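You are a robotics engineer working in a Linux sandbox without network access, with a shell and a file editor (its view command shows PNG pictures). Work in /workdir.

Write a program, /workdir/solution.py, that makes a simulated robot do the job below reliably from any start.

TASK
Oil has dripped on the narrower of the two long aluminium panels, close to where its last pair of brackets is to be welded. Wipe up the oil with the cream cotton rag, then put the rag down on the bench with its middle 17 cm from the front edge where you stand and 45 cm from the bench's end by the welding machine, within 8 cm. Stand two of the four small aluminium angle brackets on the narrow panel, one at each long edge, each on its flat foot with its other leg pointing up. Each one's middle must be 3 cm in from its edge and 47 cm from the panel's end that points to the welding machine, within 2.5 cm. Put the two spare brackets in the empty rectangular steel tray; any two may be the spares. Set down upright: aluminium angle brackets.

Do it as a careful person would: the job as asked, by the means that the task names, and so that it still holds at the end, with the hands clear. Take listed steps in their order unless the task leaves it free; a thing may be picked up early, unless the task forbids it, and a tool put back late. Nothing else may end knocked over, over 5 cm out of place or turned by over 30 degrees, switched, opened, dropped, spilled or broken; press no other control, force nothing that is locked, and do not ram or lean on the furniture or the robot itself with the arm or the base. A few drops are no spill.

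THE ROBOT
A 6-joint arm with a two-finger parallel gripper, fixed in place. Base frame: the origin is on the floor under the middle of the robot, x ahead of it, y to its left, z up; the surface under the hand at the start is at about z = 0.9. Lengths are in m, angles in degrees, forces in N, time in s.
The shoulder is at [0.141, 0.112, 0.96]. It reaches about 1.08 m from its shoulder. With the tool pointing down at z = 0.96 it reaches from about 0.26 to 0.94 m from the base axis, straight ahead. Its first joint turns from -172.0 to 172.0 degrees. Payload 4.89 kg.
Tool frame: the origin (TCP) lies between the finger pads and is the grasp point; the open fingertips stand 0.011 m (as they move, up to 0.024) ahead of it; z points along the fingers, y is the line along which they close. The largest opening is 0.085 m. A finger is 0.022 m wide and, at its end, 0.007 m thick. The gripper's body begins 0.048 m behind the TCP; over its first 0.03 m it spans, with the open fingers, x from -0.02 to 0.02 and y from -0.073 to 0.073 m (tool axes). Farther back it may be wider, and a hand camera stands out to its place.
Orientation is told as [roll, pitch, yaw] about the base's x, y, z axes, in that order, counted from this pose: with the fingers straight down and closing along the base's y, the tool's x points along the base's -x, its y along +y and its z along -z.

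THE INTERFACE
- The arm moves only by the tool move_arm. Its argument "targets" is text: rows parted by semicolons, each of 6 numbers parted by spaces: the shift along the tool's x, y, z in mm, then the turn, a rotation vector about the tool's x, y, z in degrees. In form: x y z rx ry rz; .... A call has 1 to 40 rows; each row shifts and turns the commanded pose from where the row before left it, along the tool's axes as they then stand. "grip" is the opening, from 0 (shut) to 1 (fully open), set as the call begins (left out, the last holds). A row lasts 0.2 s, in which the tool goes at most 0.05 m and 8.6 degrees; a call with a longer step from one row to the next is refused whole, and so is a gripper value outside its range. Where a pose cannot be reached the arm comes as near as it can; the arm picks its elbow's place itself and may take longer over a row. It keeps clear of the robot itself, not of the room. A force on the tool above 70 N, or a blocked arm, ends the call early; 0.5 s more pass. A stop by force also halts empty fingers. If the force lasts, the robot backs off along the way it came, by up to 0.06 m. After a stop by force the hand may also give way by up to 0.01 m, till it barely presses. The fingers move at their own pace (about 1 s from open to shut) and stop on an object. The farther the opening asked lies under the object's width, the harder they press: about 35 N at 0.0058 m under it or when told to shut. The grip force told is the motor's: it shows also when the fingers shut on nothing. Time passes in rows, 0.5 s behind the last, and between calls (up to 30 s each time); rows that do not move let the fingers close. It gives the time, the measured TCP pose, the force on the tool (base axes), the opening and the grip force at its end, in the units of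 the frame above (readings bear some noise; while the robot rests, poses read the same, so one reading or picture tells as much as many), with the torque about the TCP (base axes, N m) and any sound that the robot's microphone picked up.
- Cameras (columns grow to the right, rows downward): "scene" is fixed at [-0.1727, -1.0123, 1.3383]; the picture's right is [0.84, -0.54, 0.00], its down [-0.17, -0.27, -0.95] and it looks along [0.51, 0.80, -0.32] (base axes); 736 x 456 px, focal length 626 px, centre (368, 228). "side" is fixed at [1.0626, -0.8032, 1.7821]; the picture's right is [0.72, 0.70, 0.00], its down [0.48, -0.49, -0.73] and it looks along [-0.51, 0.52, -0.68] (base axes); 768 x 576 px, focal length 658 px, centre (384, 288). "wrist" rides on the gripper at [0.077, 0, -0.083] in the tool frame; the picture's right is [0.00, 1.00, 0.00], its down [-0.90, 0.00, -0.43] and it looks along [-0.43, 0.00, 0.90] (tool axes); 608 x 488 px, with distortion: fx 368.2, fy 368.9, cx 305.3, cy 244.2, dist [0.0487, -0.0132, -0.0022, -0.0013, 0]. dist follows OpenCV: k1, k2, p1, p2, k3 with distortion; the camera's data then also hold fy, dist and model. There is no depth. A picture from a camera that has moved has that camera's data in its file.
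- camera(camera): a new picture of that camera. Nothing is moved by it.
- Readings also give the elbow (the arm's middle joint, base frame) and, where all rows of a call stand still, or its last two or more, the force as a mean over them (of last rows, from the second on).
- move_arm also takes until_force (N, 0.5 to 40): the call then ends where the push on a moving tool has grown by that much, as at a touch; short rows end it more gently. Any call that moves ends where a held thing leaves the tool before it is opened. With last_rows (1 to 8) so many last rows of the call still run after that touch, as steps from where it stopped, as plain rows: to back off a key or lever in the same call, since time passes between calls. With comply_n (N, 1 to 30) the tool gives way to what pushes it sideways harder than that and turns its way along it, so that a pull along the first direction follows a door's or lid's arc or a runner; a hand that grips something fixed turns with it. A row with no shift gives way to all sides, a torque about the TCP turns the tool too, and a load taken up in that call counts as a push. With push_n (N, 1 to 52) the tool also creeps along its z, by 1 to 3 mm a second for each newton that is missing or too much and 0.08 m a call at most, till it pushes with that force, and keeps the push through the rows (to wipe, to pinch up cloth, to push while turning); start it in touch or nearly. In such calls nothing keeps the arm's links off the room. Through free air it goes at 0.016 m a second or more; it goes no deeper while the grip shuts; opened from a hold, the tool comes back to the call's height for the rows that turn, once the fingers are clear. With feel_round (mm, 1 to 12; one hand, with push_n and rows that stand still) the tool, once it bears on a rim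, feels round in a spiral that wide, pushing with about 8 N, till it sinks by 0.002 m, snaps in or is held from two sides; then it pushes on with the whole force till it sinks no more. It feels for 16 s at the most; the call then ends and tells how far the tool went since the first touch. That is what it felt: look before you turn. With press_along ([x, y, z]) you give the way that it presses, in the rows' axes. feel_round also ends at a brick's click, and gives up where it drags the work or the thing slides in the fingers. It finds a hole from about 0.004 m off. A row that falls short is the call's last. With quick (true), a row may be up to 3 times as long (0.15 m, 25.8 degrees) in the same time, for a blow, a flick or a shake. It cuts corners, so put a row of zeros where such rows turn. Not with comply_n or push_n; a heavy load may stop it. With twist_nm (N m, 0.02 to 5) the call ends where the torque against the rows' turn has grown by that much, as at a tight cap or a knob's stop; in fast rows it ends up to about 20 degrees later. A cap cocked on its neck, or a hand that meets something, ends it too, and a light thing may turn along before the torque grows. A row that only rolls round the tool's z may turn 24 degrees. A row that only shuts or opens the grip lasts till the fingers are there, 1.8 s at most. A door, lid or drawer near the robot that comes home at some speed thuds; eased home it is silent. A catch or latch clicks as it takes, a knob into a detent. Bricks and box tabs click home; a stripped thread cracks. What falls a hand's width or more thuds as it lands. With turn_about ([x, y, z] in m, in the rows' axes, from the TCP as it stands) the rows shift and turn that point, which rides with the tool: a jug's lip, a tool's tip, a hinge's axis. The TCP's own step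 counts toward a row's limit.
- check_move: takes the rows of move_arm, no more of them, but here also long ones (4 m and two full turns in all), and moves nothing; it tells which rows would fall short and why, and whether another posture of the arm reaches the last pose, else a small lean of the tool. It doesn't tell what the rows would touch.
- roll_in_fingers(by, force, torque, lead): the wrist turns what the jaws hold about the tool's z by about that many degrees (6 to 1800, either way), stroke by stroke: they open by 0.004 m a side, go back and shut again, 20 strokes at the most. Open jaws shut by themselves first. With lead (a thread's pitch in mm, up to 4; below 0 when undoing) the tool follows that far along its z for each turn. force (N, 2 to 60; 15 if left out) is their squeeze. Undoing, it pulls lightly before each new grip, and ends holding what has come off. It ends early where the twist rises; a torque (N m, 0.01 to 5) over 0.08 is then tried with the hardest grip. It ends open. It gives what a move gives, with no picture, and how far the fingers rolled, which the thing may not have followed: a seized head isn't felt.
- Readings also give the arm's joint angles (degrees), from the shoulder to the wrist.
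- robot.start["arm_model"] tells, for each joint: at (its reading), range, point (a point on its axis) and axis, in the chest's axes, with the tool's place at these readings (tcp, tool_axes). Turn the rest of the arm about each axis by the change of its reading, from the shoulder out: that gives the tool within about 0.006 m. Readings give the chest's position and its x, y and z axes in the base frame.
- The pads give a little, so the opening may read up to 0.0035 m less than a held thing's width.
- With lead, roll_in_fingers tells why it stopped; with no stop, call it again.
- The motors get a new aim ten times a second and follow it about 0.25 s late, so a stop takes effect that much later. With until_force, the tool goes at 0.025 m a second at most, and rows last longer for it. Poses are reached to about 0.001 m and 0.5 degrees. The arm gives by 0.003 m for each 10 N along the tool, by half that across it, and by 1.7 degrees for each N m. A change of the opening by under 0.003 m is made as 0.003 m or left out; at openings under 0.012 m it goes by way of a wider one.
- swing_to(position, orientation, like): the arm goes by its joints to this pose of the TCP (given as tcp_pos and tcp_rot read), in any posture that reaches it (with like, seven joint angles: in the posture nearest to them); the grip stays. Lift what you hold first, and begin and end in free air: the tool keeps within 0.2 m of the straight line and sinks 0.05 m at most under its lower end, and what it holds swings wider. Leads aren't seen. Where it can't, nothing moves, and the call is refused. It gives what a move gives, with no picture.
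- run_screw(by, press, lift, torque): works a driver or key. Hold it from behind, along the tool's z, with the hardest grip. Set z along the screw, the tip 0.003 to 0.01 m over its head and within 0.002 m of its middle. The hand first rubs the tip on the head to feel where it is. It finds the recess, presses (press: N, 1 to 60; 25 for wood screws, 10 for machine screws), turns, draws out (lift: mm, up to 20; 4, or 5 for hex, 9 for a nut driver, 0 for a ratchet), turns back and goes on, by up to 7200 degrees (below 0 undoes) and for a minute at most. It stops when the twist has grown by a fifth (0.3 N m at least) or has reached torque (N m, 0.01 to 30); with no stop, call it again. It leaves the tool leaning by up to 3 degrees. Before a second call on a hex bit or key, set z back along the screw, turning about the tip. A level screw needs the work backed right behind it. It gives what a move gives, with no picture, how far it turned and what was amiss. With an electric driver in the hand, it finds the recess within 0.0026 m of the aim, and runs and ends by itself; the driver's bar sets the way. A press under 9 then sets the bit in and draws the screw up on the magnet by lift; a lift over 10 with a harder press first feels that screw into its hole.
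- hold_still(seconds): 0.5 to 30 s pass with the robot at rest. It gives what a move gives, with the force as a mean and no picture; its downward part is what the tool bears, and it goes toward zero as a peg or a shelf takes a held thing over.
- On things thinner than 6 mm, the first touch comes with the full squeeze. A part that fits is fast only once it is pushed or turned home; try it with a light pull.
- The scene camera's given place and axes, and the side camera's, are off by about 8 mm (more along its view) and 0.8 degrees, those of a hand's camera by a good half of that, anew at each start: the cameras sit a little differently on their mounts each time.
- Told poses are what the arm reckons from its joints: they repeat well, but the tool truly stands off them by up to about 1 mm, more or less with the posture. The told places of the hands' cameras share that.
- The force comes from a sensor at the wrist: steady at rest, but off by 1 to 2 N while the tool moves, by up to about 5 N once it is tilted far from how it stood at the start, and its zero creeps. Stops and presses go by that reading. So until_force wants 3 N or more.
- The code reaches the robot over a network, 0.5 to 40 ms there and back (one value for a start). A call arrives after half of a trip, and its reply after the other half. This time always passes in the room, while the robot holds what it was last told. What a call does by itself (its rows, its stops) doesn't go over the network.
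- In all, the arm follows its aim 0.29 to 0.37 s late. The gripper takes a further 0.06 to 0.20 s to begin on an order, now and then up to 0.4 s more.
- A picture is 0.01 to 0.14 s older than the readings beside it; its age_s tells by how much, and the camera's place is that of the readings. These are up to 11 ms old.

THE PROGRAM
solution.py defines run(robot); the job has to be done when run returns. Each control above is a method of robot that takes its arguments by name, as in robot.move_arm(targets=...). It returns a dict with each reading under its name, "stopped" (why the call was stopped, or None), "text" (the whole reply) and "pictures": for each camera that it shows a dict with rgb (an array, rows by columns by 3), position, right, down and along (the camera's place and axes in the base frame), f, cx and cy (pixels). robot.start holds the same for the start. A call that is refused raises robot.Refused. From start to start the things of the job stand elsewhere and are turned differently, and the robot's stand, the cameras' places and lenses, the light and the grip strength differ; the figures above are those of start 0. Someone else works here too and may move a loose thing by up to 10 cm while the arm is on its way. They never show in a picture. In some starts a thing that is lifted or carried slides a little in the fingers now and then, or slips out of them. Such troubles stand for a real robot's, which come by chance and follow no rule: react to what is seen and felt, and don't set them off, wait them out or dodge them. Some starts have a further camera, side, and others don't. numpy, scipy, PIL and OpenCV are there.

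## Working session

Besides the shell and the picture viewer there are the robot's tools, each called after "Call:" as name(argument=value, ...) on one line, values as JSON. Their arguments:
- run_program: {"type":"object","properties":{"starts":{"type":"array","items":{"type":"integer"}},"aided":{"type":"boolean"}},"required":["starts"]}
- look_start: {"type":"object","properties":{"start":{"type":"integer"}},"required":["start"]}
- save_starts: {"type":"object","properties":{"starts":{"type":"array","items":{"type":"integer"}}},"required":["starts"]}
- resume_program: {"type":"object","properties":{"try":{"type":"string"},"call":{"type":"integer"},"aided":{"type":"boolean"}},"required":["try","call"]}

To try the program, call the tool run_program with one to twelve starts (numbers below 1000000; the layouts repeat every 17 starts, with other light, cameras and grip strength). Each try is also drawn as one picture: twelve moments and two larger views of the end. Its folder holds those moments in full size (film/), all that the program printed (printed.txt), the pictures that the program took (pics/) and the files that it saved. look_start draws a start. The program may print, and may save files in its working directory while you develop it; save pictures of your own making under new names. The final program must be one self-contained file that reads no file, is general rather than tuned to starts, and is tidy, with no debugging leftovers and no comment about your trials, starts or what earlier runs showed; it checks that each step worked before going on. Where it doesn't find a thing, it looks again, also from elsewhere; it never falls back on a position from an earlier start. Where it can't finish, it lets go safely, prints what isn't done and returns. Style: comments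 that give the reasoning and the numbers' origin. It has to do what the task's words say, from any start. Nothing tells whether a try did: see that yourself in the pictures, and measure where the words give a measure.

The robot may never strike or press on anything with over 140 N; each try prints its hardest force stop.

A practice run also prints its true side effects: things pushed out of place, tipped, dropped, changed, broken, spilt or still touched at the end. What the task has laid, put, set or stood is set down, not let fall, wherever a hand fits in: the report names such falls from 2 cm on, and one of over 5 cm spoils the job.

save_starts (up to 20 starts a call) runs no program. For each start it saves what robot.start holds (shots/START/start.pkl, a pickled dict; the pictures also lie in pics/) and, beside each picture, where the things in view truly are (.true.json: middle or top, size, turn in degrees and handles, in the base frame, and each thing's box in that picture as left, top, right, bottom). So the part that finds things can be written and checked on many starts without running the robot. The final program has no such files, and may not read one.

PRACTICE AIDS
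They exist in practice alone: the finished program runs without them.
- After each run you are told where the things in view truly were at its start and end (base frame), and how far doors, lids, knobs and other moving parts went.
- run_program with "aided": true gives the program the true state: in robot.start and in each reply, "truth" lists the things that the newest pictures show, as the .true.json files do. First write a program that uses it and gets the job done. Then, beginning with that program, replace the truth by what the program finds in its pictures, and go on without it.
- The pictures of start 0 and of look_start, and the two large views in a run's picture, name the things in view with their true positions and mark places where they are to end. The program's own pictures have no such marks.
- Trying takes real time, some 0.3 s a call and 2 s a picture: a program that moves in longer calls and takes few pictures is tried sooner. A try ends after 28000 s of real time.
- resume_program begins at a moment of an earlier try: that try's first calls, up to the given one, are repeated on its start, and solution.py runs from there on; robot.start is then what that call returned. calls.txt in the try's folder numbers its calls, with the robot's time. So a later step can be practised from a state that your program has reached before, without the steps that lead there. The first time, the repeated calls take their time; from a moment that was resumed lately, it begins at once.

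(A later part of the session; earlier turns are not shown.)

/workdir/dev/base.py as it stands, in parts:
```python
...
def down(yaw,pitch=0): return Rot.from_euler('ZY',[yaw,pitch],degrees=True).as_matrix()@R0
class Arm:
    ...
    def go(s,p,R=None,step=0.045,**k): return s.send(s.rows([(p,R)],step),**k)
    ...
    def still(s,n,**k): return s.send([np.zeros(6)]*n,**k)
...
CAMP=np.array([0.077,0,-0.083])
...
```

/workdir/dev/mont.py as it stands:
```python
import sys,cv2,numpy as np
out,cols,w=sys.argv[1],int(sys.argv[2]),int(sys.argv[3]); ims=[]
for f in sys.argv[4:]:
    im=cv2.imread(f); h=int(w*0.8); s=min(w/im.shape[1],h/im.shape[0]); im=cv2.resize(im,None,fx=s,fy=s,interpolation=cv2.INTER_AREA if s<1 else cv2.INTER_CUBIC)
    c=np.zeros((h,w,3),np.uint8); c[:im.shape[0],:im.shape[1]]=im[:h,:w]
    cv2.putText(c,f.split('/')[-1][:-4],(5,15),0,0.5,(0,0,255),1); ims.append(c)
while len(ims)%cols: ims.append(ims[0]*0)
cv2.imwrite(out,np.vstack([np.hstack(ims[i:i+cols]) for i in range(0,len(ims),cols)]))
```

View /workdir/pics/a.png

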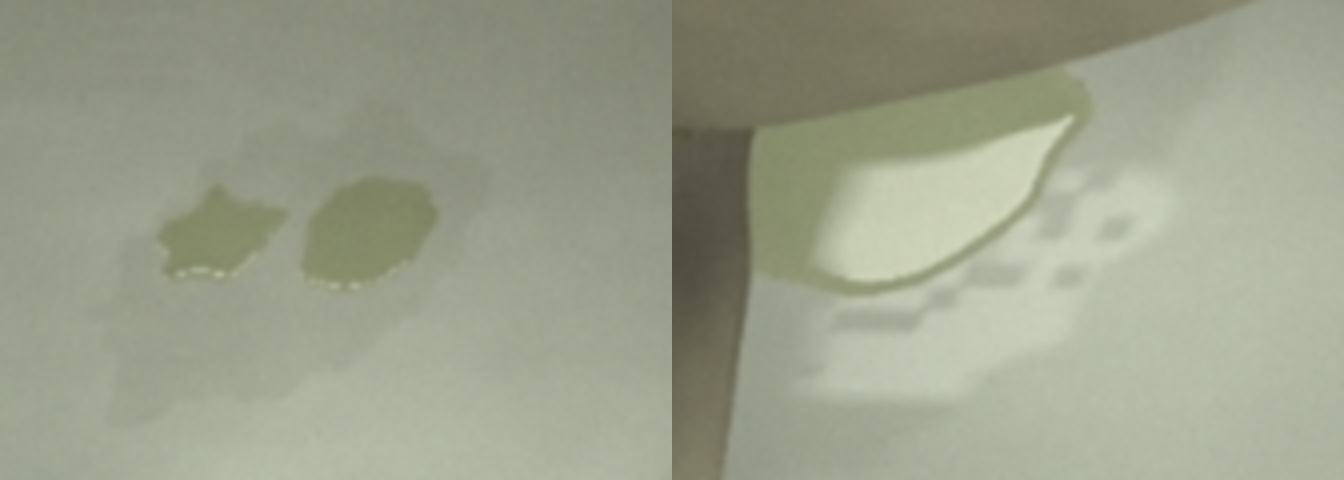

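Call:
resume_program(try="runs/004_start0", call=28, aided=true)

```text
start 0: the program ran to its end; ended at 64 s after 25 calls; force stops 0; side effects: none; picture: runs/005_start0/film.png
truly, at the start (base frame, m): cotton rag middle [0.306, -0.377, 0.901], its own corners [[0.221, -0.242, 0.901], [0.171, -0.454, 0.901], [0.384, -0.506, 0.901], [0.435, -0.294, 0.901]], 100% lying open; front strip on the welding bench top [0.339, -0.297, 0.9], turned -135.0 degrees; aluminium bracket middle [0.697, -0.021, 0.913], turned -135.0 degrees; narrow aluminium panel middle [1.494, 0.444, 0.913], turned -135.0 degrees; aluminium bracket middle [0.597, -0.107, 0.913], turned -155.0 degrees; aluminium bracket middle [0.552, 0.016, 0.913], turned 154.0 degrees; steel tray top [0.851, 0.068, 0.903], turned 31.0 degrees; aluminium bracket middle [0.494, -0.177, 0.913], turned -119.0 degrees; steel tray middle [0.851, 0.068, 0.915], turned 31.0 degrees
truly, at the end (base frame, m): cotton rag middle [0.154, -0.512, 0.912], its own corners [[0.175, -0.443, 0.901], [0.133, -0.507, 0.901], [0.207, -0.582, 0.904], [0.189, -0.487, 0.901]], 30% lying open; front strip on the welding bench top [0.339, -0.297, 0.9], turned -135.0 degrees; aluminium bracket middle [0.697, -0.021, 0.913], turned -135.0 degrees; narrow aluminium panel middle [1.494, 0.444, 0.913], turned -135.0 degrees; aluminium bracket middle [0.597, -0.107, 0.913], turned -155.0 degrees; aluminium bracket middle [0.552, 0.016, 0.913], turned 154.0 degrees; steel tray top [0.851, 0.068, 0.903], turned 31.0 degrees; aluminium bracket middle [0.494, -0.177, 0.913], turned -119.0 degrees; scriber middle [0.754, -0.588, 0.929], turned -65.0 degrees; steel tray middle [0.851, 0.068, 0.915], turned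 31.0 degrees
.3] ; ft_torque: [-0.06, 0.1, 0.02] ; finger_gap: 0.002 ; grip_force: 35.1
PIC wrist real 1.8
MOVE {} 7 real 18.0 | time: 39.5 ; tcp_pos: [0.6642, -0.379, 0.9628] ; tcp_rot: [0.1, -0.2, -44.8] ; contact_force: [-0.1, 0.9, 0.7] ; ft_torque: [-0.14, -0.02, 0.04] ; finger_gap: 0.002 ; grip_force: 35.1
MOVE {'until_force': 4} 1 real 11.0 | time: 40.9 ; tcp_pos: [0.6632, -0.3793, 0.9535] ; tcp_rot: [0.1, -0.2, -44.8] ; contact_force: [0.9, 0.3, 2.9] ; ft_torque: [0.0, 0.12, 0.03] ; finger_gap: 0.002 ; grip_force: 34.7 ; stopped in row 1: the force on the tool changed by as much as was asked; the commanded pose now lies on the row's line, as far along as the tool got
MOVE {'push_n': 8} 32 real 52.2 | time: 47.9 ; tcp_pos: [0.7253, -0.3597, 0.9527] ; tcp_rot: [-0.2, 0.1, -45.2] ; contact_force: [-1.2, -1.1, 8.4] ; ft_torque: [-0.07, 0.16, 0.04] ; finger_gap: 0.002 ; grip_force: 34.7
PIC wrist real 2.1
MOVE {} 8 real 13.4 | time: 50.2 ; tcp_pos: [0.5859, -0.4552, 1.0957] ; tcp_rot: [0.1, 0.1, -45.2] ; contact_force: [0.7, -0.3, -0.2] ; ft_torque: [0.04, 0.12, 0.02] ; finger_gap: 0.002 ; grip_force: 34.0
PIC wrist real 1.6
MOVE {} 16 real 24.3 | time: 54.2 ; tcp_pos: [0.1564, -0.5102, 0.9386] ; tcp_rot: [0.0, 0.0, -44.7] ; contact_force: [1.3, 0.0, 0.5] ; ft_torque: [-0.01, 0.2, 0.02] ; finger_gap: 0.002 ; grip_force: 35.2
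PIC wrist real 2.3
MOVE {'grip': 0.6} 1 real 6.6 | time: 55.7 ; tcp_pos: [0.1565, -0.5102, 0.9386] ; tcp_rot: [0.0, 0.0, -44.7] ; contact_force: [1.3, 0.1, 0.1] ; mean force: [1.26, 0.1, 0.25] ; ft_torque: [-0.01, 0.18, 0.02] ; finger_gap: 0.0511 ; grip_force: 0.1
MOVE {'grip': 1} 5 real 4.4 | time: 57.4 ; tcp_pos: [0.155, -0.5078, 1.1202] ; tcp_rot: [0.2, -0.1, -45.2] ; contact_force: [1.0, 0.1, -0.1] ; ft_torque: [-0.01, 0.13, 0.0] ; finger_gap: 0.085 ; grip_force: 0.0
PIC wrist real 1.7
MOVE {} 12 real 3.5 | time: 60.6 ; tcp_pos: [0.6631, -0.3791, 1.0479] ; tcp_rot: [-0.2, 0.3, -44.8] ; contact_force: [-0.1, 0.0, -0.7] ; ft_torque: [-0.01, -0.03, 0.02] ; finger_gap: 0.085 ; grip_force: 0.1
PIC wrist real 1.9
MOVE {} 3 real 1.6 | time: 61.9 ; tcp_pos: [0.5705, -0.4717, 1.0503] ; tcp_rot: [0.1, -0.1, -45.3] ; contact_force: [0.8, 0.4, 0.5] ; ft_torque: [-0.07, 0.13, 0.01] ; finger_gap: 0.085 ; grip_force: 0.1
PIC wrist real 1.3
MOVE {} 6 real 1.8 | time: 63.8 ; tcp_pos: [0.7475, -0.2931, 1.0495] ; tcp_rot: [-0.1, 0.0, -44.9] ; contact_force: [1.1, 0.0, -0.6] ; ft_torque: [0.0, 0.15, 0.02] ; finger_gap: 0.085 ; grip_force: 0.0
PIC wrist real 1.4
```

```bash
cd /workdir; python3 dev/mont.py pics/a.jpg 3 608 $(ls runs/005_start0/pics/*wrist.png | tail -n 10 | sed '6d')
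```

```text
(no output)
```

View /workdir/pics/a.jpg

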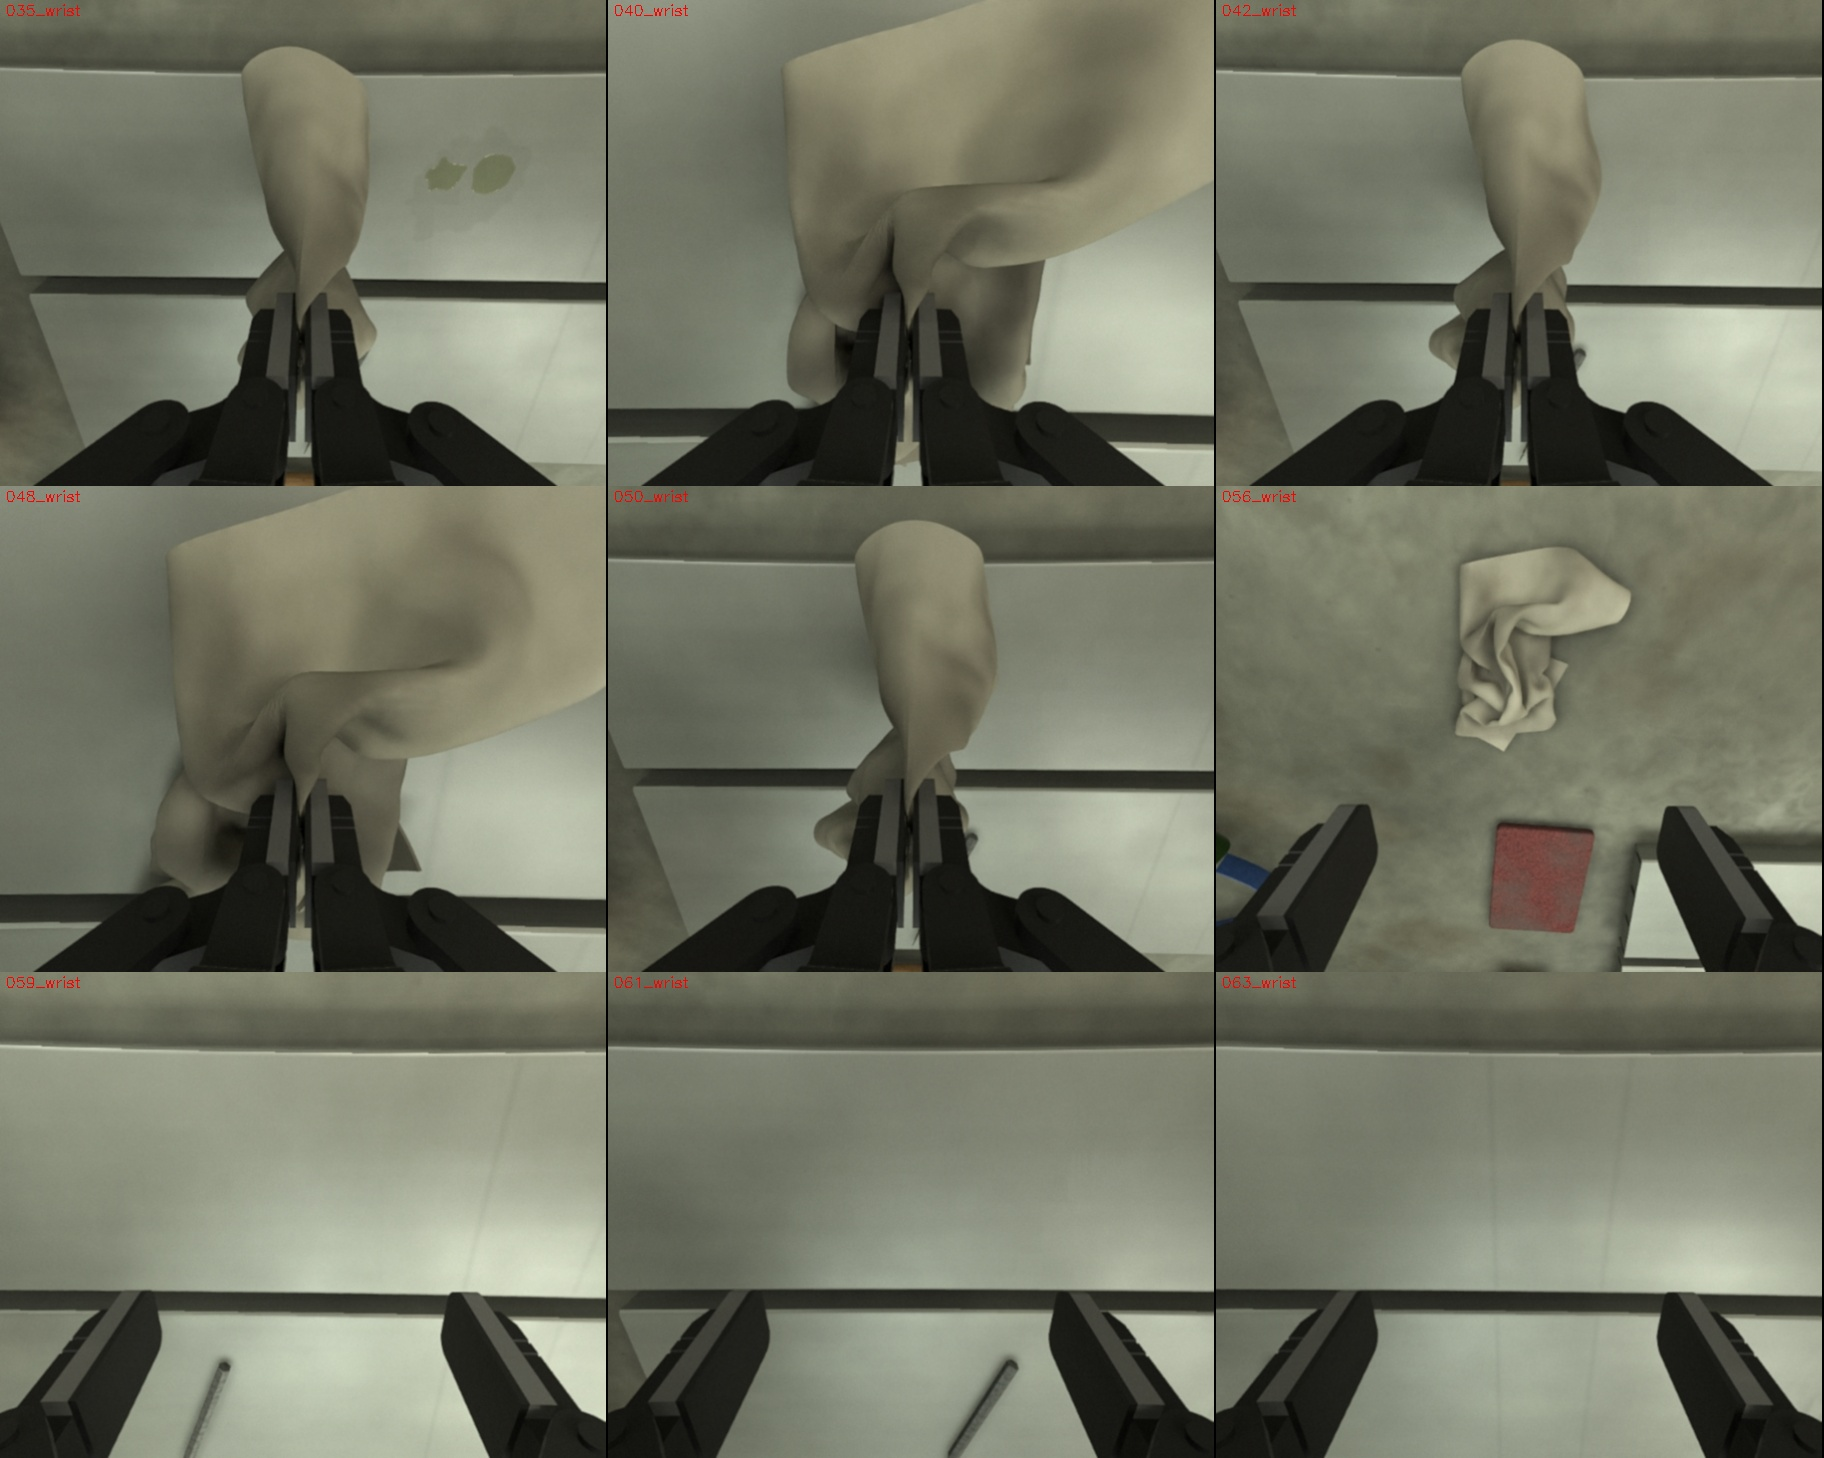

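```bash
cd /workdir; df -h . | tail -1; cat dev/base.py > solution.py; cat >> solution.py <<'E'
def span(p,R):
    w=np.array(p)-0.242*R[:,2]-[0.06,0,0.96]
    rho=np.hypot(w[0],w[1]); pan=np.arctan2(w[1],w[0])-np.arcsin(0.134/rho)
    n=np.array([-np.sin(pan),np.cos(pan),0]); a=np.cross(R[:,2],n); a/=np.linalg.norm(a)
    return np.linalg.norm(w-0.134*n-0.1*a)
def wrap(a): return (a+180)%360-180
def run(robot):
    a=Arm(robot); log=[]
    def pic(label):
        p=a.pic(); log.append(dict(label=label,cam={k:v for k,v in p.items() if k!='rgb'},png=cv2.imencode('.png',p['rgb'][:,:,::-1])[1],truth=a.truth,p=a.p,R=a.R,gap=a.last['finger_gap']))
        pickle.dump(log,open('data.pkl','wb'))
    T=robot.start['truth']
    P=[t for t in T if 'narrow' in t['name']][0]
    u=np.array([.7071,.7071,0]);v=np.array([.7071,-.7071,0])
    o=np.array(P['centre'])-1.5*u-0.0755*v; o[2]=0
    W=lambda a,b,z:o+a*u+b*v+[0,0,z]
    B=np.array([0.06,0,0])
    head=lambda p:np.degrees(np.arctan2(p[1],p[0]-0.06))
    for h in (20,-15,-50,-85):
        R=down(h,8); c=B+[0.42*np.cos(np.radians(h)),0.42*np.sin(np.radians(h)),1.44]
        print('span',span(c-R@CAMP,R)); a.go(c-R@CAMP,R); pic('arc')
    def look(t,yaw,h,label):
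        for pitch in range(15,-40,-5):
            R=down(yaw,pitch); ang=np.radians(25.5-pitch-10)
            c=np.array(t)+[0,0,h]-h*np.tan(ang)*np.array([np.cos(np.radians(yaw)),np.sin(np.radians(yaw)),0])
            if span(c-R@CAMP,R)<0.795: break
        print('pitch',pitch); a.go(c-R@CAMP,R); pic(label)
    t=W(-0.45,-0.25,0.9); look(t,head(t),0.5,'end')
    t=W(-0.45,-0.15,0.9); look(t,head(t)+25,0.45,'end')
    t=W(0.05,-0.15,0.9); look(t,-45,0.4,'rag')
    t=W(0.05,0.07,0.9); look(t,-45,0.33,'panel')
    t=W(0.38,0.07,0.9); look(t,-45,0.33,'panel')
    things={}
    for uu in (0.33,0.53,0.73):
        t=W(uu,-0.2,0.9); look(t,head(t),0.36,'strip')
        for t in a.truth: things[tuple(t.get('centre',t.get('top')))[:2]]=t
    br=[t for t in things.values() if 'bracket' in t['name']]
    tray=[t for t in things.values() if 'tray' in t['name']][0]
    tc=np.array(tray.get('centre',tray.get('top')));tc[2]=0.903; ty=np.radians(tray['yaw']); tl=np.array([np.cos(ty),np.sin(ty),0])
    if (tc-B)@tl<0: tl=-tl
    goals=[(W(0.47,0.121,0.925),45),(W(0.47,0.03,0.925),45),(tc-0.0*tl,tray['yaw']+90),(tc-0.06*tl,tray['yaw']+90)]
    for b,(g,gy) in zip(br,goals):
        for k in range(3):
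            c=np.array(b['centre']); c[2]=b['foot_top_z'][0]; ang=np.radians(b['yaw']); ey=np.array([-np.sin(ang),np.cos(ang),0])
            yaw=head(c)+wrap(2*(b['yaw']-head(c)))/2; R=down(yaw); q=c+0.0105*ey
            a.go(q+[0,0,0.14],R,grip=0.42); pic('hover')
            a.go(q+[0,0,0.075],R); pic('near')
            nb=min([t for t in a.truth if 'bracket' in t['name']],key=lambda t:np.linalg.norm(np.array(t['centre'])-c),default=b)
            if np.linalg.norm(np.array(nb['centre'])-b['centre'])<0.003: break
            print('MOVED',b,nb); b=nb
        a.go(q+[0,0,0.033],R,step=0.025)
        a.still(1,grip=0)
        r=a.go(q+[0,0,0.08],R,step=0.025); pic('held')
        if r['stopped']: print('SLIP'); a.go(a.p+[0,0,0.06],grip=0.42); pic('slip'); continue
        off=R.T@(c-q)
        yaw2=head(g)+wrap(2*(gy-head(g)))/2; R2=down(yaw2); q2=g-R2@off
        r=a.go([q2[0],q2[1],0.98],R2,step=0.025); pic('held')
        if r['stopped'] and 'reach' not in r['stopped']: print('SLIP'); a.go(a.p+[0,0,0.06],grip=0.42); pic('slip'); continue
        a.go(q2+[0,0,0.025],R2,until_force=3)
        a.still(1,grip=0.3)
        a.go([q2[0],q2[1],0.99],R2); pic('placed')
        look(g,head(g),0.25,'check')
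E
```

```text
/dev/vda        252G  1.5G   80G   2% /
```

Call:
run_program(starts=[1,6,8], aided=true)

```text
start 1: the program ran to its end; ended at 95 s after 88 calls; force stops 0; side effects: none; picture: runs/006_start1/film.png
truly, at the start (base frame, m): cotton rag middle [0.306, -0.377, 0.901], its own corners [[0.221, -0.242, 0.901], [0.171, -0.454, 0.901], [0.384, -0.506, 0.901], [0.435, -0.294, 0.901]], 100% lying open; front strip on the welding bench top [0.339, -0.297, 0.9], turned -135.0 degrees; aluminium bracket middle [0.665, -0.139, 0.913], turned -135.0 degrees; narrow aluminium panel middle [1.494, 0.444, 0.913], turned -135.0 degrees; aluminium bracket middle [0.511, -0.109, 0.913], turned -155.0 degrees; aluminium bracket middle [0.555, 0.011, 0.913], turned -39.0 degrees; steel tray top [0.687, 0.079, 0.903], turned 126.0 degrees; aluminium bracket middle [0.453, -0.061, 0.913], turned 118.0 degrees; steel tray middle [0.687, 0.079, 0.915], turned 126.0 degrees
truly, at the end (base frame, m): cotton rag middle [0.306, -0.377, 0.901], its own corners [[0.221, -0.242, 0.901], [0.171, -0.454, 0.901], [0.384, -0.506, 0.901], [0.435, -0.294, 0.901]], 100% lying open; front strip on the welding bench top [0.339, -0.297, 0.9], turned -135.0 degrees; aluminium bracket middle [0.799, -0.317, 0.938], turned -135.0 degrees; narrow aluminium panel middle [1.494, 0.444, 0.913], turned -135.0 degrees; aluminium bracket middle [0.735, -0.252, 0.938], turned -135.0 degrees; aluminium bracket middle [0.687, 0.08, 0.917], turned 36.0 degrees; steel tray top [0.687, 0.079, 0.903], turned 126.0 degrees; aluminium bracket middle [0.652, 0.127, 0.917], turned -144.0 degrees; steel tray middle [0.687, 0.079, 0.915], turned 126.0 degrees
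 ft_torque: [0.09, 0.05, -0.02] ; finger_gap: 0.026 ; grip_force: 0.1
PIC wrist real 1.2
MOVE {'grip': 0.42} 9 real 2.3 | time: 80.2 ; tcp_pos: [0.4443, -0.0664, 1.0404] ; tcp_rot: [0.1, 0.1, -61.9] ; contact_force: [0.2, -0.2, -0.4] ; ft_torque: [0.04, 0.03, 0.0] ; finger_gap: 0.036 ; grip_force: 0.0
PIC wrist real 1.4
MOVE {} 2 real 1.0 | time: 81.4 ; tcp_pos: [0.4435, -0.0667, 0.9757] ; tcp_rot: [-0.2, 0.2, -61.9] ; contact_force: [0.1, -0.5, 0.3] ; ft_torque: [0.07, 0.01, 0.01] ; finger_gap: 0.036 ; grip_force: 0.1
PIC wrist real 1.2
MOVE {} 2 real 1.3 | time: 82.5 ; tcp_pos: [0.4438, -0.066, 0.9324] ; tcp_rot: [-0.2, 0.1, -61.9] ; contact_force: [0.2, 0.0, 0.2] ; ft_torque: [0.0, 0.02, 0.0] ; finger_gap: 0.036 ; grip_force: 0.1
MOVE {'grip': 0} 1 real 1.6 | time: 84.0 ; tcp_pos: [0.4438, -0.0658, 0.9329] ; tcp_rot: [0.0, 0.1, -61.9] ; contact_force: [1.0, 0.2, 2.0] ; mean force: [0.37, 0.03, 1.4] ; ft_torque: [0.03, -0.04, 0.0] ; finger_gap: 0.0056 ; grip_force: 18.1
MOVE {} 2 real 1.8 | time: 85.1 ; tcp_pos: [0.4435, -0.0658, 0.9798] ; tcp_rot: [0.0, -0.1, -62.3] ; contact_force: [0.1, -0.4, -0.2] ; ft_torque: [0.07, -0.01, -0.02] ; finger_gap: 0.0056 ; grip_force: 17.9
PIC wrist real 1.3
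MOVE {} 13 real 4.3 | time: 88.7 ; tcp_pos: [0.658, 0.12, 0.9791] ; tcp_rot: [-0.1, 0.2, 36.2] ; contact_force: [-0.2, -0.1, -0.2] ; ft_torque: [0.01, -0.03, 0.0] ; finger_gap: 0.0056 ; grip_force: 17.7
PIC wrist real 1.5
MOVE {'until_force': 3} 2 real 3.5 | time: 91.4 ; tcp_pos: [0.6581, 0.1189, 0.9372] ; tcp_rot: [-0.1, 0.2, 36.2] ; contact_force: [0.3, 0.2, 0.8] ; ft_torque: [0.01, 0.0, -0.01] ; finger_gap: 0.0056 ; grip_force: 17.8 ; stopped in row 2: the force on the tool changed by as much as was asked; the commanded pose now lies on the row's line, as far along as the tool got
MOVE {'grip': 0.3} 1 real 1.4 | time: 92.7 ; tcp_pos: [0.658, 0.1189, 0.9372] ; tcp_rot: [-0.1, 0.2, 36.2] ; contact_force: [0.3, -0.1, 0.5] ; mean force: [0.33, 0.04, 0.48] ; ft_torque: [0.02, 0.04, -0.01] ; finger_gap: 0.026 ; grip_force: 0.1
MOVE {} 2 real 1.1 | time: 93.8 ; tcp_pos: [0.6575, 0.1188, 0.9906] ; tcp_rot: [0.1, -0.3, 35.8] ; contact_force: [0.1, -0.4, -0.7] ; ft_torque: [0.07, 0.0, 0.0] ; finger_gap: 0.026 ; grip_force: 0.0
PIC wrist real 1.4
pitch 15
MOVE {} 4 real 1.5 | time: 95.3 ; tcp_pos: [0.7011, 0.1381, 1.0528] ; tcp_rot: [0.0, 15.1, 12.2] ; contact_force: [0.4, -0.3, -0.3] ; ft_torque: [0.07, 0.05, -0.01] ; finger_gap: 0.026 ; grip_force: 0.0
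PIC wrist real 1.2

start 6: the program ran to its end; ended at 94 s after 88 calls; force stops 0; side effects: none; picture: runs/006_start6/film.png
truly, at the start (base frame, m): cotton rag middle [0.377, -0.377, 0.901], its own corners [[0.292, -0.242, 0.901], [0.241, -0.454, 0.901], [0.455, -0.506, 0.901], [0.506, -0.294, 0.901]], 100% lying open; front strip on the welding bench top [0.41, -0.297, 0.9], turned -135.0 degrees; aluminium bracket middle [0.765, -0.069, 0.913], turned -135.0 degrees; narrow aluminium panel middle [1.564, 0.444, 0.913], turned -135.0 degrees; aluminium bracket middle [0.637, -0.185, 0.913], turned -155.0 degrees; aluminium bracket middle [0.587, -0.062, 0.913], turned 31.0 degrees; steel tray top [0.924, 0.076, 0.903], turned 31.0 degrees; aluminium bracket middle [0.473, -0.104, 0.913], turned -138.0 degrees; scouring pad middle [0.417, -0.672, 0.905], turned -50.0 degrees
truly, at the end (base frame, m): cotton rag middle [0.377, -0.377, 0.901], its own corners [[0.292, -0.242, 0.901], [0.241, -0.454, 0.901], [0.455, -0.506, 0.901], [0.506, -0.294, 0.901]], 100% lying open; front strip on the welding bench top [0.41, -0.297, 0.9], turned -135.0 degrees; aluminium bracket middle [0.868, -0.317, 0.938], turned -135.0 degrees; narrow aluminium panel middle [1.564, 0.444, 0.913], turned -135.0 degrees; aluminium bracket middle [0.804, -0.253, 0.938], turned -135.0 degrees; aluminium bracket middle [0.925, 0.077, 0.917], turned -59.0 degrees; steel tray top [0.924, 0.076, 0.903], turned 31.0 degrees; aluminium bracket middle [0.872, 0.045, 0.917], turned 121.0 degrees; steel tray middle [0.924, 0.076, 0.915], turned 31.0 degrees
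 ; ft_torque: [-0.1, 0.09, -0.03] ; finger_gap: 0.026 ; grip_force: 0.1
PIC wrist real 1.2
MOVE {'grip': 0.42} 11 real 2.2 | time: 78.5 ; tcp_pos: [0.4787, -0.1116, 1.0399] ; tcp_rot: [0.2, -0.4, 41.9] ; contact_force: [0.4, -0.1, 0.1] ; ft_torque: [0.01, 0.06, 0.01] ; finger_gap: 0.036 ; grip_force: 0.1
PIC wrist real 1.4
MOVE {} 2 real 1.2 | time: 79.5 ; tcp_pos: [0.4802, -0.112, 0.9757] ; tcp_rot: [0.0, 0.3, 41.9] ; contact_force: [0.4, 0.0, 0.3] ; ft_torque: [0.02, 0.05, 0.03] ; finger_gap: 0.036 ; grip_force: 0.1
PIC wrist real 1.1
MOVE {} 2 real 0.9 | time: 80.5 ; tcp_pos: [0.4807, -0.1118, 0.9321] ; tcp_rot: [0.0, 0.3, 41.9] ; contact_force: [0.2, 0.2, 1.1] ; ft_torque: [-0.02, 0.04, 0.03] ; finger_gap: 0.036 ; grip_force: 0.1
MOVE {'grip': 0} 1 real 1.4 | time: 81.9 ; tcp_pos: [0.4805, -0.1119, 0.9329] ; tcp_rot: [0.0, 0.3, 41.9] ; contact_force: [0.2, 0.7, 1.7] ; mean force: [0.05, 0.47, 1.58] ; ft_torque: [-0.04, 0.07, 0.03] ; finger_gap: 0.0056 ; grip_force: 38.4
MOVE {} 2 real 1.1 | time: 82.9 ; tcp_pos: [0.4791, -0.1113, 0.9802] ; tcp_rot: [-0.4, 0.0, 42.4] ; contact_force: [-0.2, 0.2, -0.8] ; ft_torque: [-0.02, -0.05, 0.0] ; finger_gap: 0.0056 ; grip_force: 38.3
PIC wrist real 1.0
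MOVE {} 17 real 4.4 | time: 86.9 ; tcp_pos: [0.8641, 0.0383, 0.9801] ; tcp_rot: [0.1, 0.3, -59.1] ; contact_force: [0.1, 0.1, -0.3] ; ft_torque: [-0.01, 0.02, 0.02] ; finger_gap: 0.0056 ; grip_force: 39.2
PIC wrist real 1.4
MOVE {'until_force': 3} 2 real 3.7 | time: 89.6 ; tcp_pos: [0.8645, 0.0393, 0.9365] ; tcp_rot: [0.1, 0.3, -59.0] ; contact_force: [0.9, -0.5, 1.0] ; ft_torque: [0.01, 0.09, 0.0] ; finger_gap: 0.0056 ; grip_force: 38.7 ; stopped in row 2: the force on the tool changed by as much as was asked; the commanded pose now lies on the row's line, as far along as the tool got
MOVE {'grip': 0.3} 1 real 1.3 | time: 90.8 ; tcp_pos: [0.8645, 0.0393, 0.9365] ; tcp_rot: [0.1, 0.3, -59.0] ; contact_force: [0.9, -0.5, 0.4] ; mean force: [0.88, -0.29, 0.48] ; ft_torque: [0.06, 0.11, 0.01] ; finger_gap: 0.026 ; grip_force: 0.1
MOVE {} 2 real 1.0 | time: 91.8 ; tcp_pos: [0.8636, 0.04, 0.9896] ; tcp_rot: [0.0, -0.1, -59.0] ; contact_force: [-0.1, 0.3, -0.5] ; ft_torque: [-0.02, -0.03, 0.0] ; finger_gap: 0.026 ; grip_force: 0.1
PIC wrist real 1.1
pitch 0
MOVE {} 8 real 1.9 | time: 94.0 ; tcp_pos: [0.8792, 0.0454, 1.0701] ; tcp_rot: [-0.4, -0.3, 3.2] ; contact_force: [0.8, 0.0, -1.0] ; ft_torque: [0.0, 0.12, 0.0] ; finger_gap: 0.026 ; grip_force: 0.1
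PIC wrist real 1.4

start 8: the program ran to its end; ended at 88 s after 82 calls; force stops 0; side effects: bracket tipped; picture: runs/006_start8/film.png
truly, at the start (base frame, m): cotton rag middle [0.377, -0.377, 0.901], its own corners [[0.292, -0.242, 0.901], [0.241, -0.454, 0.901], [0.455, -0.506, 0.901], [0.506, -0.294, 0.901]], 100% lying open; front strip on the welding bench top [0.41, -0.297, 0.9], turned -135.0 degrees; aluminium bracket middle [0.652, -0.077, 0.913], turned -135.0 degrees; narrow aluminium panel middle [1.564, 0.444, 0.913], turned -135.0 degrees; aluminium bracket middle [0.614, -0.177, 0.913], turned -155.0 degrees; aluminium bracket middle [0.598, -0.066, 0.913], turned -137.0 degrees; steel tray top [0.828, 0.09, 0.903], turned 126.0 degrees; aluminium bracket middle [0.525, -0.054, 0.913], turned 50.0 degrees
truly, at the end (base frame, m): cotton rag middle [0.377, -0.377, 0.901], its own corners [[0.292, -0.242, 0.901], [0.241, -0.454, 0.901], [0.455, -0.506, 0.901], [0.506, -0.294, 0.901]], 100% lying open; front strip on the welding bench top [0.41, -0.297, 0.9], turned -135.0 degrees; aluminium bracket middle [0.868, -0.317, 0.938], turned -135.0 degrees; narrow aluminium panel middle [1.564, 0.444, 0.913], turned -135.0 degrees; aluminium bracket middle [0.805, -0.253, 0.938], turned -135.0 degrees; aluminium bracket middle [0.611, -0.091, 0.911], turned -71.0 degrees; steel tray top [0.828, 0.09, 0.903], turned 126.0 degrees; aluminium bracket middle [0.792, 0.139, 0.917], turned 36.0 degrees; steel tray middle [0.828, 0.09, 0.915], turned 126.0 degrees
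 [-0.05, -0.04, 0.0] ; finger_gap: 0.036 ; grip_force: 0.0
PIC wrist real 1.1
MOVE {'grip': 0.42} 3 real 1.3 | time: 72.1 ; tcp_pos: [0.5169, -0.0476, 1.0401] ; tcp_rot: [-0.2, -0.1, 50.0] ; contact_force: [0.1, 0.6, -0.3] ; ft_torque: [-0.09, 0.0, 0.02] ; finger_gap: 0.036 ; grip_force: 0.0
PIC wrist real 1.1
MOVE {} 2 real 1.0 | time: 73.2 ; tcp_pos: [0.5167, -0.0471, 0.9752] ; tcp_rot: [0.2, 0.1, 50.0] ; contact_force: [-0.1, 0.3, 0.1] ; ft_torque: [-0.06, -0.01, 0.01] ; finger_gap: 0.036 ; grip_force: 0.1
PIC wrist real 1.0
MOVE {} 2 real 1.0 | time: 74.4 ; tcp_pos: [0.5169, -0.0469, 0.9328] ; tcp_rot: [0.2, 0.1, 50.0] ; contact_force: [-0.1, 0.4, 0.4] ; ft_torque: [-0.08, 0.0, 0.02] ; finger_gap: 0.036 ; grip_force: 0.0
MOVE {'grip': 0} 1 real 2.1 | time: 76.1 ; tcp_pos: [0.517, -0.047, 0.9333] ; tcp_rot: [0.0, 0.0, 50.0] ; contact_force: [-0.1, 0.7, 3.1] ; mean force: [0.1, 0.27, 1.58] ; ft_torque: [-0.14, -0.07, 0.03] ; finger_gap: 0.0054 ; grip_force: 31.5
MOVE {} 2 real 1.9 | time: 77.2 ; tcp_pos: [0.5169, -0.0469, 0.9793] ; tcp_rot: [0.1, 0.0, 50.0] ; contact_force: [0.1, 0.2, -0.7] ; ft_torque: [-0.05, 0.01, -0.02] ; finger_gap: 0.0054 ; grip_force: 30.8
PIC wrist real 1.0
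MOVE {} 14 real 4.5 | time: 80.8 ; tcp_pos: [0.7866, 0.1465, 0.9812] ; tcp_rot: [-0.2, -0.2, 35.9] ; contact_force: [0.0, 0.1, -0.4] ; ft_torque: [-0.03, -0.03, 0.01] ; finger_gap: 0.0054 ; grip_force: 30.2
PIC wrist real 1.1
MOVE {'until_force': 3} 2 real 3.1 | time: 83.5 ; tcp_pos: [0.787, 0.1468, 0.9373] ; tcp_rot: [0.1, 0.1, 35.9] ; contact_force: [-0.3, 0.4, 0.2] ; ft_torque: [-0.05, -0.07, 0.01] ; finger_gap: 0.0054 ; grip_force: 31.2 ; stopped in row 2: the force on the tool changed by as much as was asked; the commanded pose now lies on the row's line, as far along as the tool got
MOVE {'grip': 0.3} 1 real 1.8 | time: 84.9 ; tcp_pos: [0.787, 0.1468, 0.9373] ; tcp_rot: [0.1, 0.1, 35.9] ; contact_force: [-0.2, 0.3, -0.1] ; mean force: [-0.27, 0.31, -0.08] ; ft_torque: [-0.06, -0.04, 0.0] ; finger_gap: 0.0258 ; grip_force: 0.1
MOVE {} 2 real 0.9 | time: 86.0 ; tcp_pos: [0.7857, 0.1467, 0.9902] ; tcp_rot: [0.1, 0.1, 35.9] ; contact_force: [-0.3, 0.1, -0.1] ; ft_torque: [-0.02, -0.05, -0.03] ; finger_gap: 0.0258 ; grip_force: 0.0
PIC wrist real 1.1
pitch 5
MOVE {} 4 real 1.9 | time: 87.6 ; tcp_pos: [0.8153, 0.1434, 1.0636] ; tcp_rot: [0.0, 4.8, 11.0] ; contact_force: [-0.4, 0.1, 0.0] ; ft_torque: [-0.03, -0.05, 0.0] ; finger_gap: 0.0258 ; grip_force: 0.0
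PIC wrist real 1.2
```

```bash
cd /workdir; grep -n -B4 -A3 -E "SLIP|MOVED" runs/006_start*/printed.txt | cut -c1-420; cat > dev/show.py <<'E'
import sys,pickle,cv2,numpy as np
out,cols,w=sys.argv[1],int(sys.argv[2]),int(sys.argv[3]); ims=[]
for spec in sys.argv[4:]:
    d,sel=spec.split(':'); L=pickle.load(open(d+'/data.pkl','rb'))
    for i,e in enumerate(L):
        if str(i) in sel.split(',') or e['label'] in sel.split(','):
            im=cv2.imdecode(e['png'],1); im=cv2.resize(im,(w,int(w*488/608)),interpolation=cv2.INTER_AREA)
            cv2.putText(im,f"{d.split('start')[-1]}:{i} {e['label']}",(5,15),0,0.5,(0,0,255),1); ims.append(im)
while len(ims)%cols: ims.append(ims[0]*0)
cv2.imwrite(out,np.vstack([np.hstack(ims[i:i+cols]) for i in range(0,len(ims),cols)]))
E
python3 dev/show.py pics/a.jpg 4 456 runs/006_start8:0,1,2,3,4,5,6,7,8,9,10,11,24,25,26,27,28,29,30,31
```

```text
runs/006_start8/printed.txt-75-MOVE {} 2 real 1.3 | time: 66.5 ; tcp_pos: [0.6048, -0.0737, 0.9329] ; tcp_rot: [-0.1, 0.2, 43.2] ; contact_force: [-0.3, 0.2, 0.0] ; ft_torque: [-0.06, -0.04, 0.01] ; finger_gap: 0.036 ; grip_force: 0.1
runs/006_start8/printed.txt-76-MOVE {'grip': 0} 1 real 2.4 | time: 68.2 ; tcp_pos: [0.6046, -0.0736, 0.9334] ; tcp_rot: [0.0, 0.2, 43.2] ; contact_force: [-0.4, 0.8, 2.2] ; mean force: [-0.42, 0.61, 1.35] ; ft_torque: [-0.04, 0.04, 0.0] ; finger_gap: 0.0054 ; grip_force: 31.2
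runs/006_start8/printed.txt-77-MOVE {} 2 real 2.5 | time: 69.6 ; tcp_pos: [0.6054, -0.074, 0.9797] ; tcp_rot: [-0.1, 0.2, 43.2] ; contact_force: [-0.3, 0.3, -0.5] ; ft_torque: [-0.05, -0.05, -0.01] ; finger_gap: 0.0 ; grip_force: 26.5 ; stopped in row 2: the held thing left the tool; the commanded pose is now the measured one
runs/006_start8/printed.txt-78-PIC wrist real 1.3
runs/006_start8/printed.txt:79:SLIP
runs/006_start8/printed.txt-80-MOVE {'grip': 0.42} 2 real 1.4 | time: 70.7 ; tcp_pos: [0.6054, -0.0739, 1.0399] ; tcp_rot: [-0.1, 0.2, 43.2] ; contact_force: [-0.3, 0.3, 0.0] ; ft_torque: [-0.05, -0.04, 0.0] ; finger_gap: 0.036 ; grip_force: 0.0
runs/006_start8/printed.txt-81-PIC wrist real 1.1
runs/006_start8/printed.txt-82-MOVE {'grip': 0.42} 3 real 1.3 | time: 72.1 ; tcp_pos: [0.5169, -0.0476, 1.0401] ; tcp_rot: [-0.2, -0.1, 50.0] ; contact_force: [0.1, 0.6, -0.3] ; ft_torque: [-0.09, 0.0, 0.02] ; finger_gap: 0.036 ; grip_force: 0.0
```

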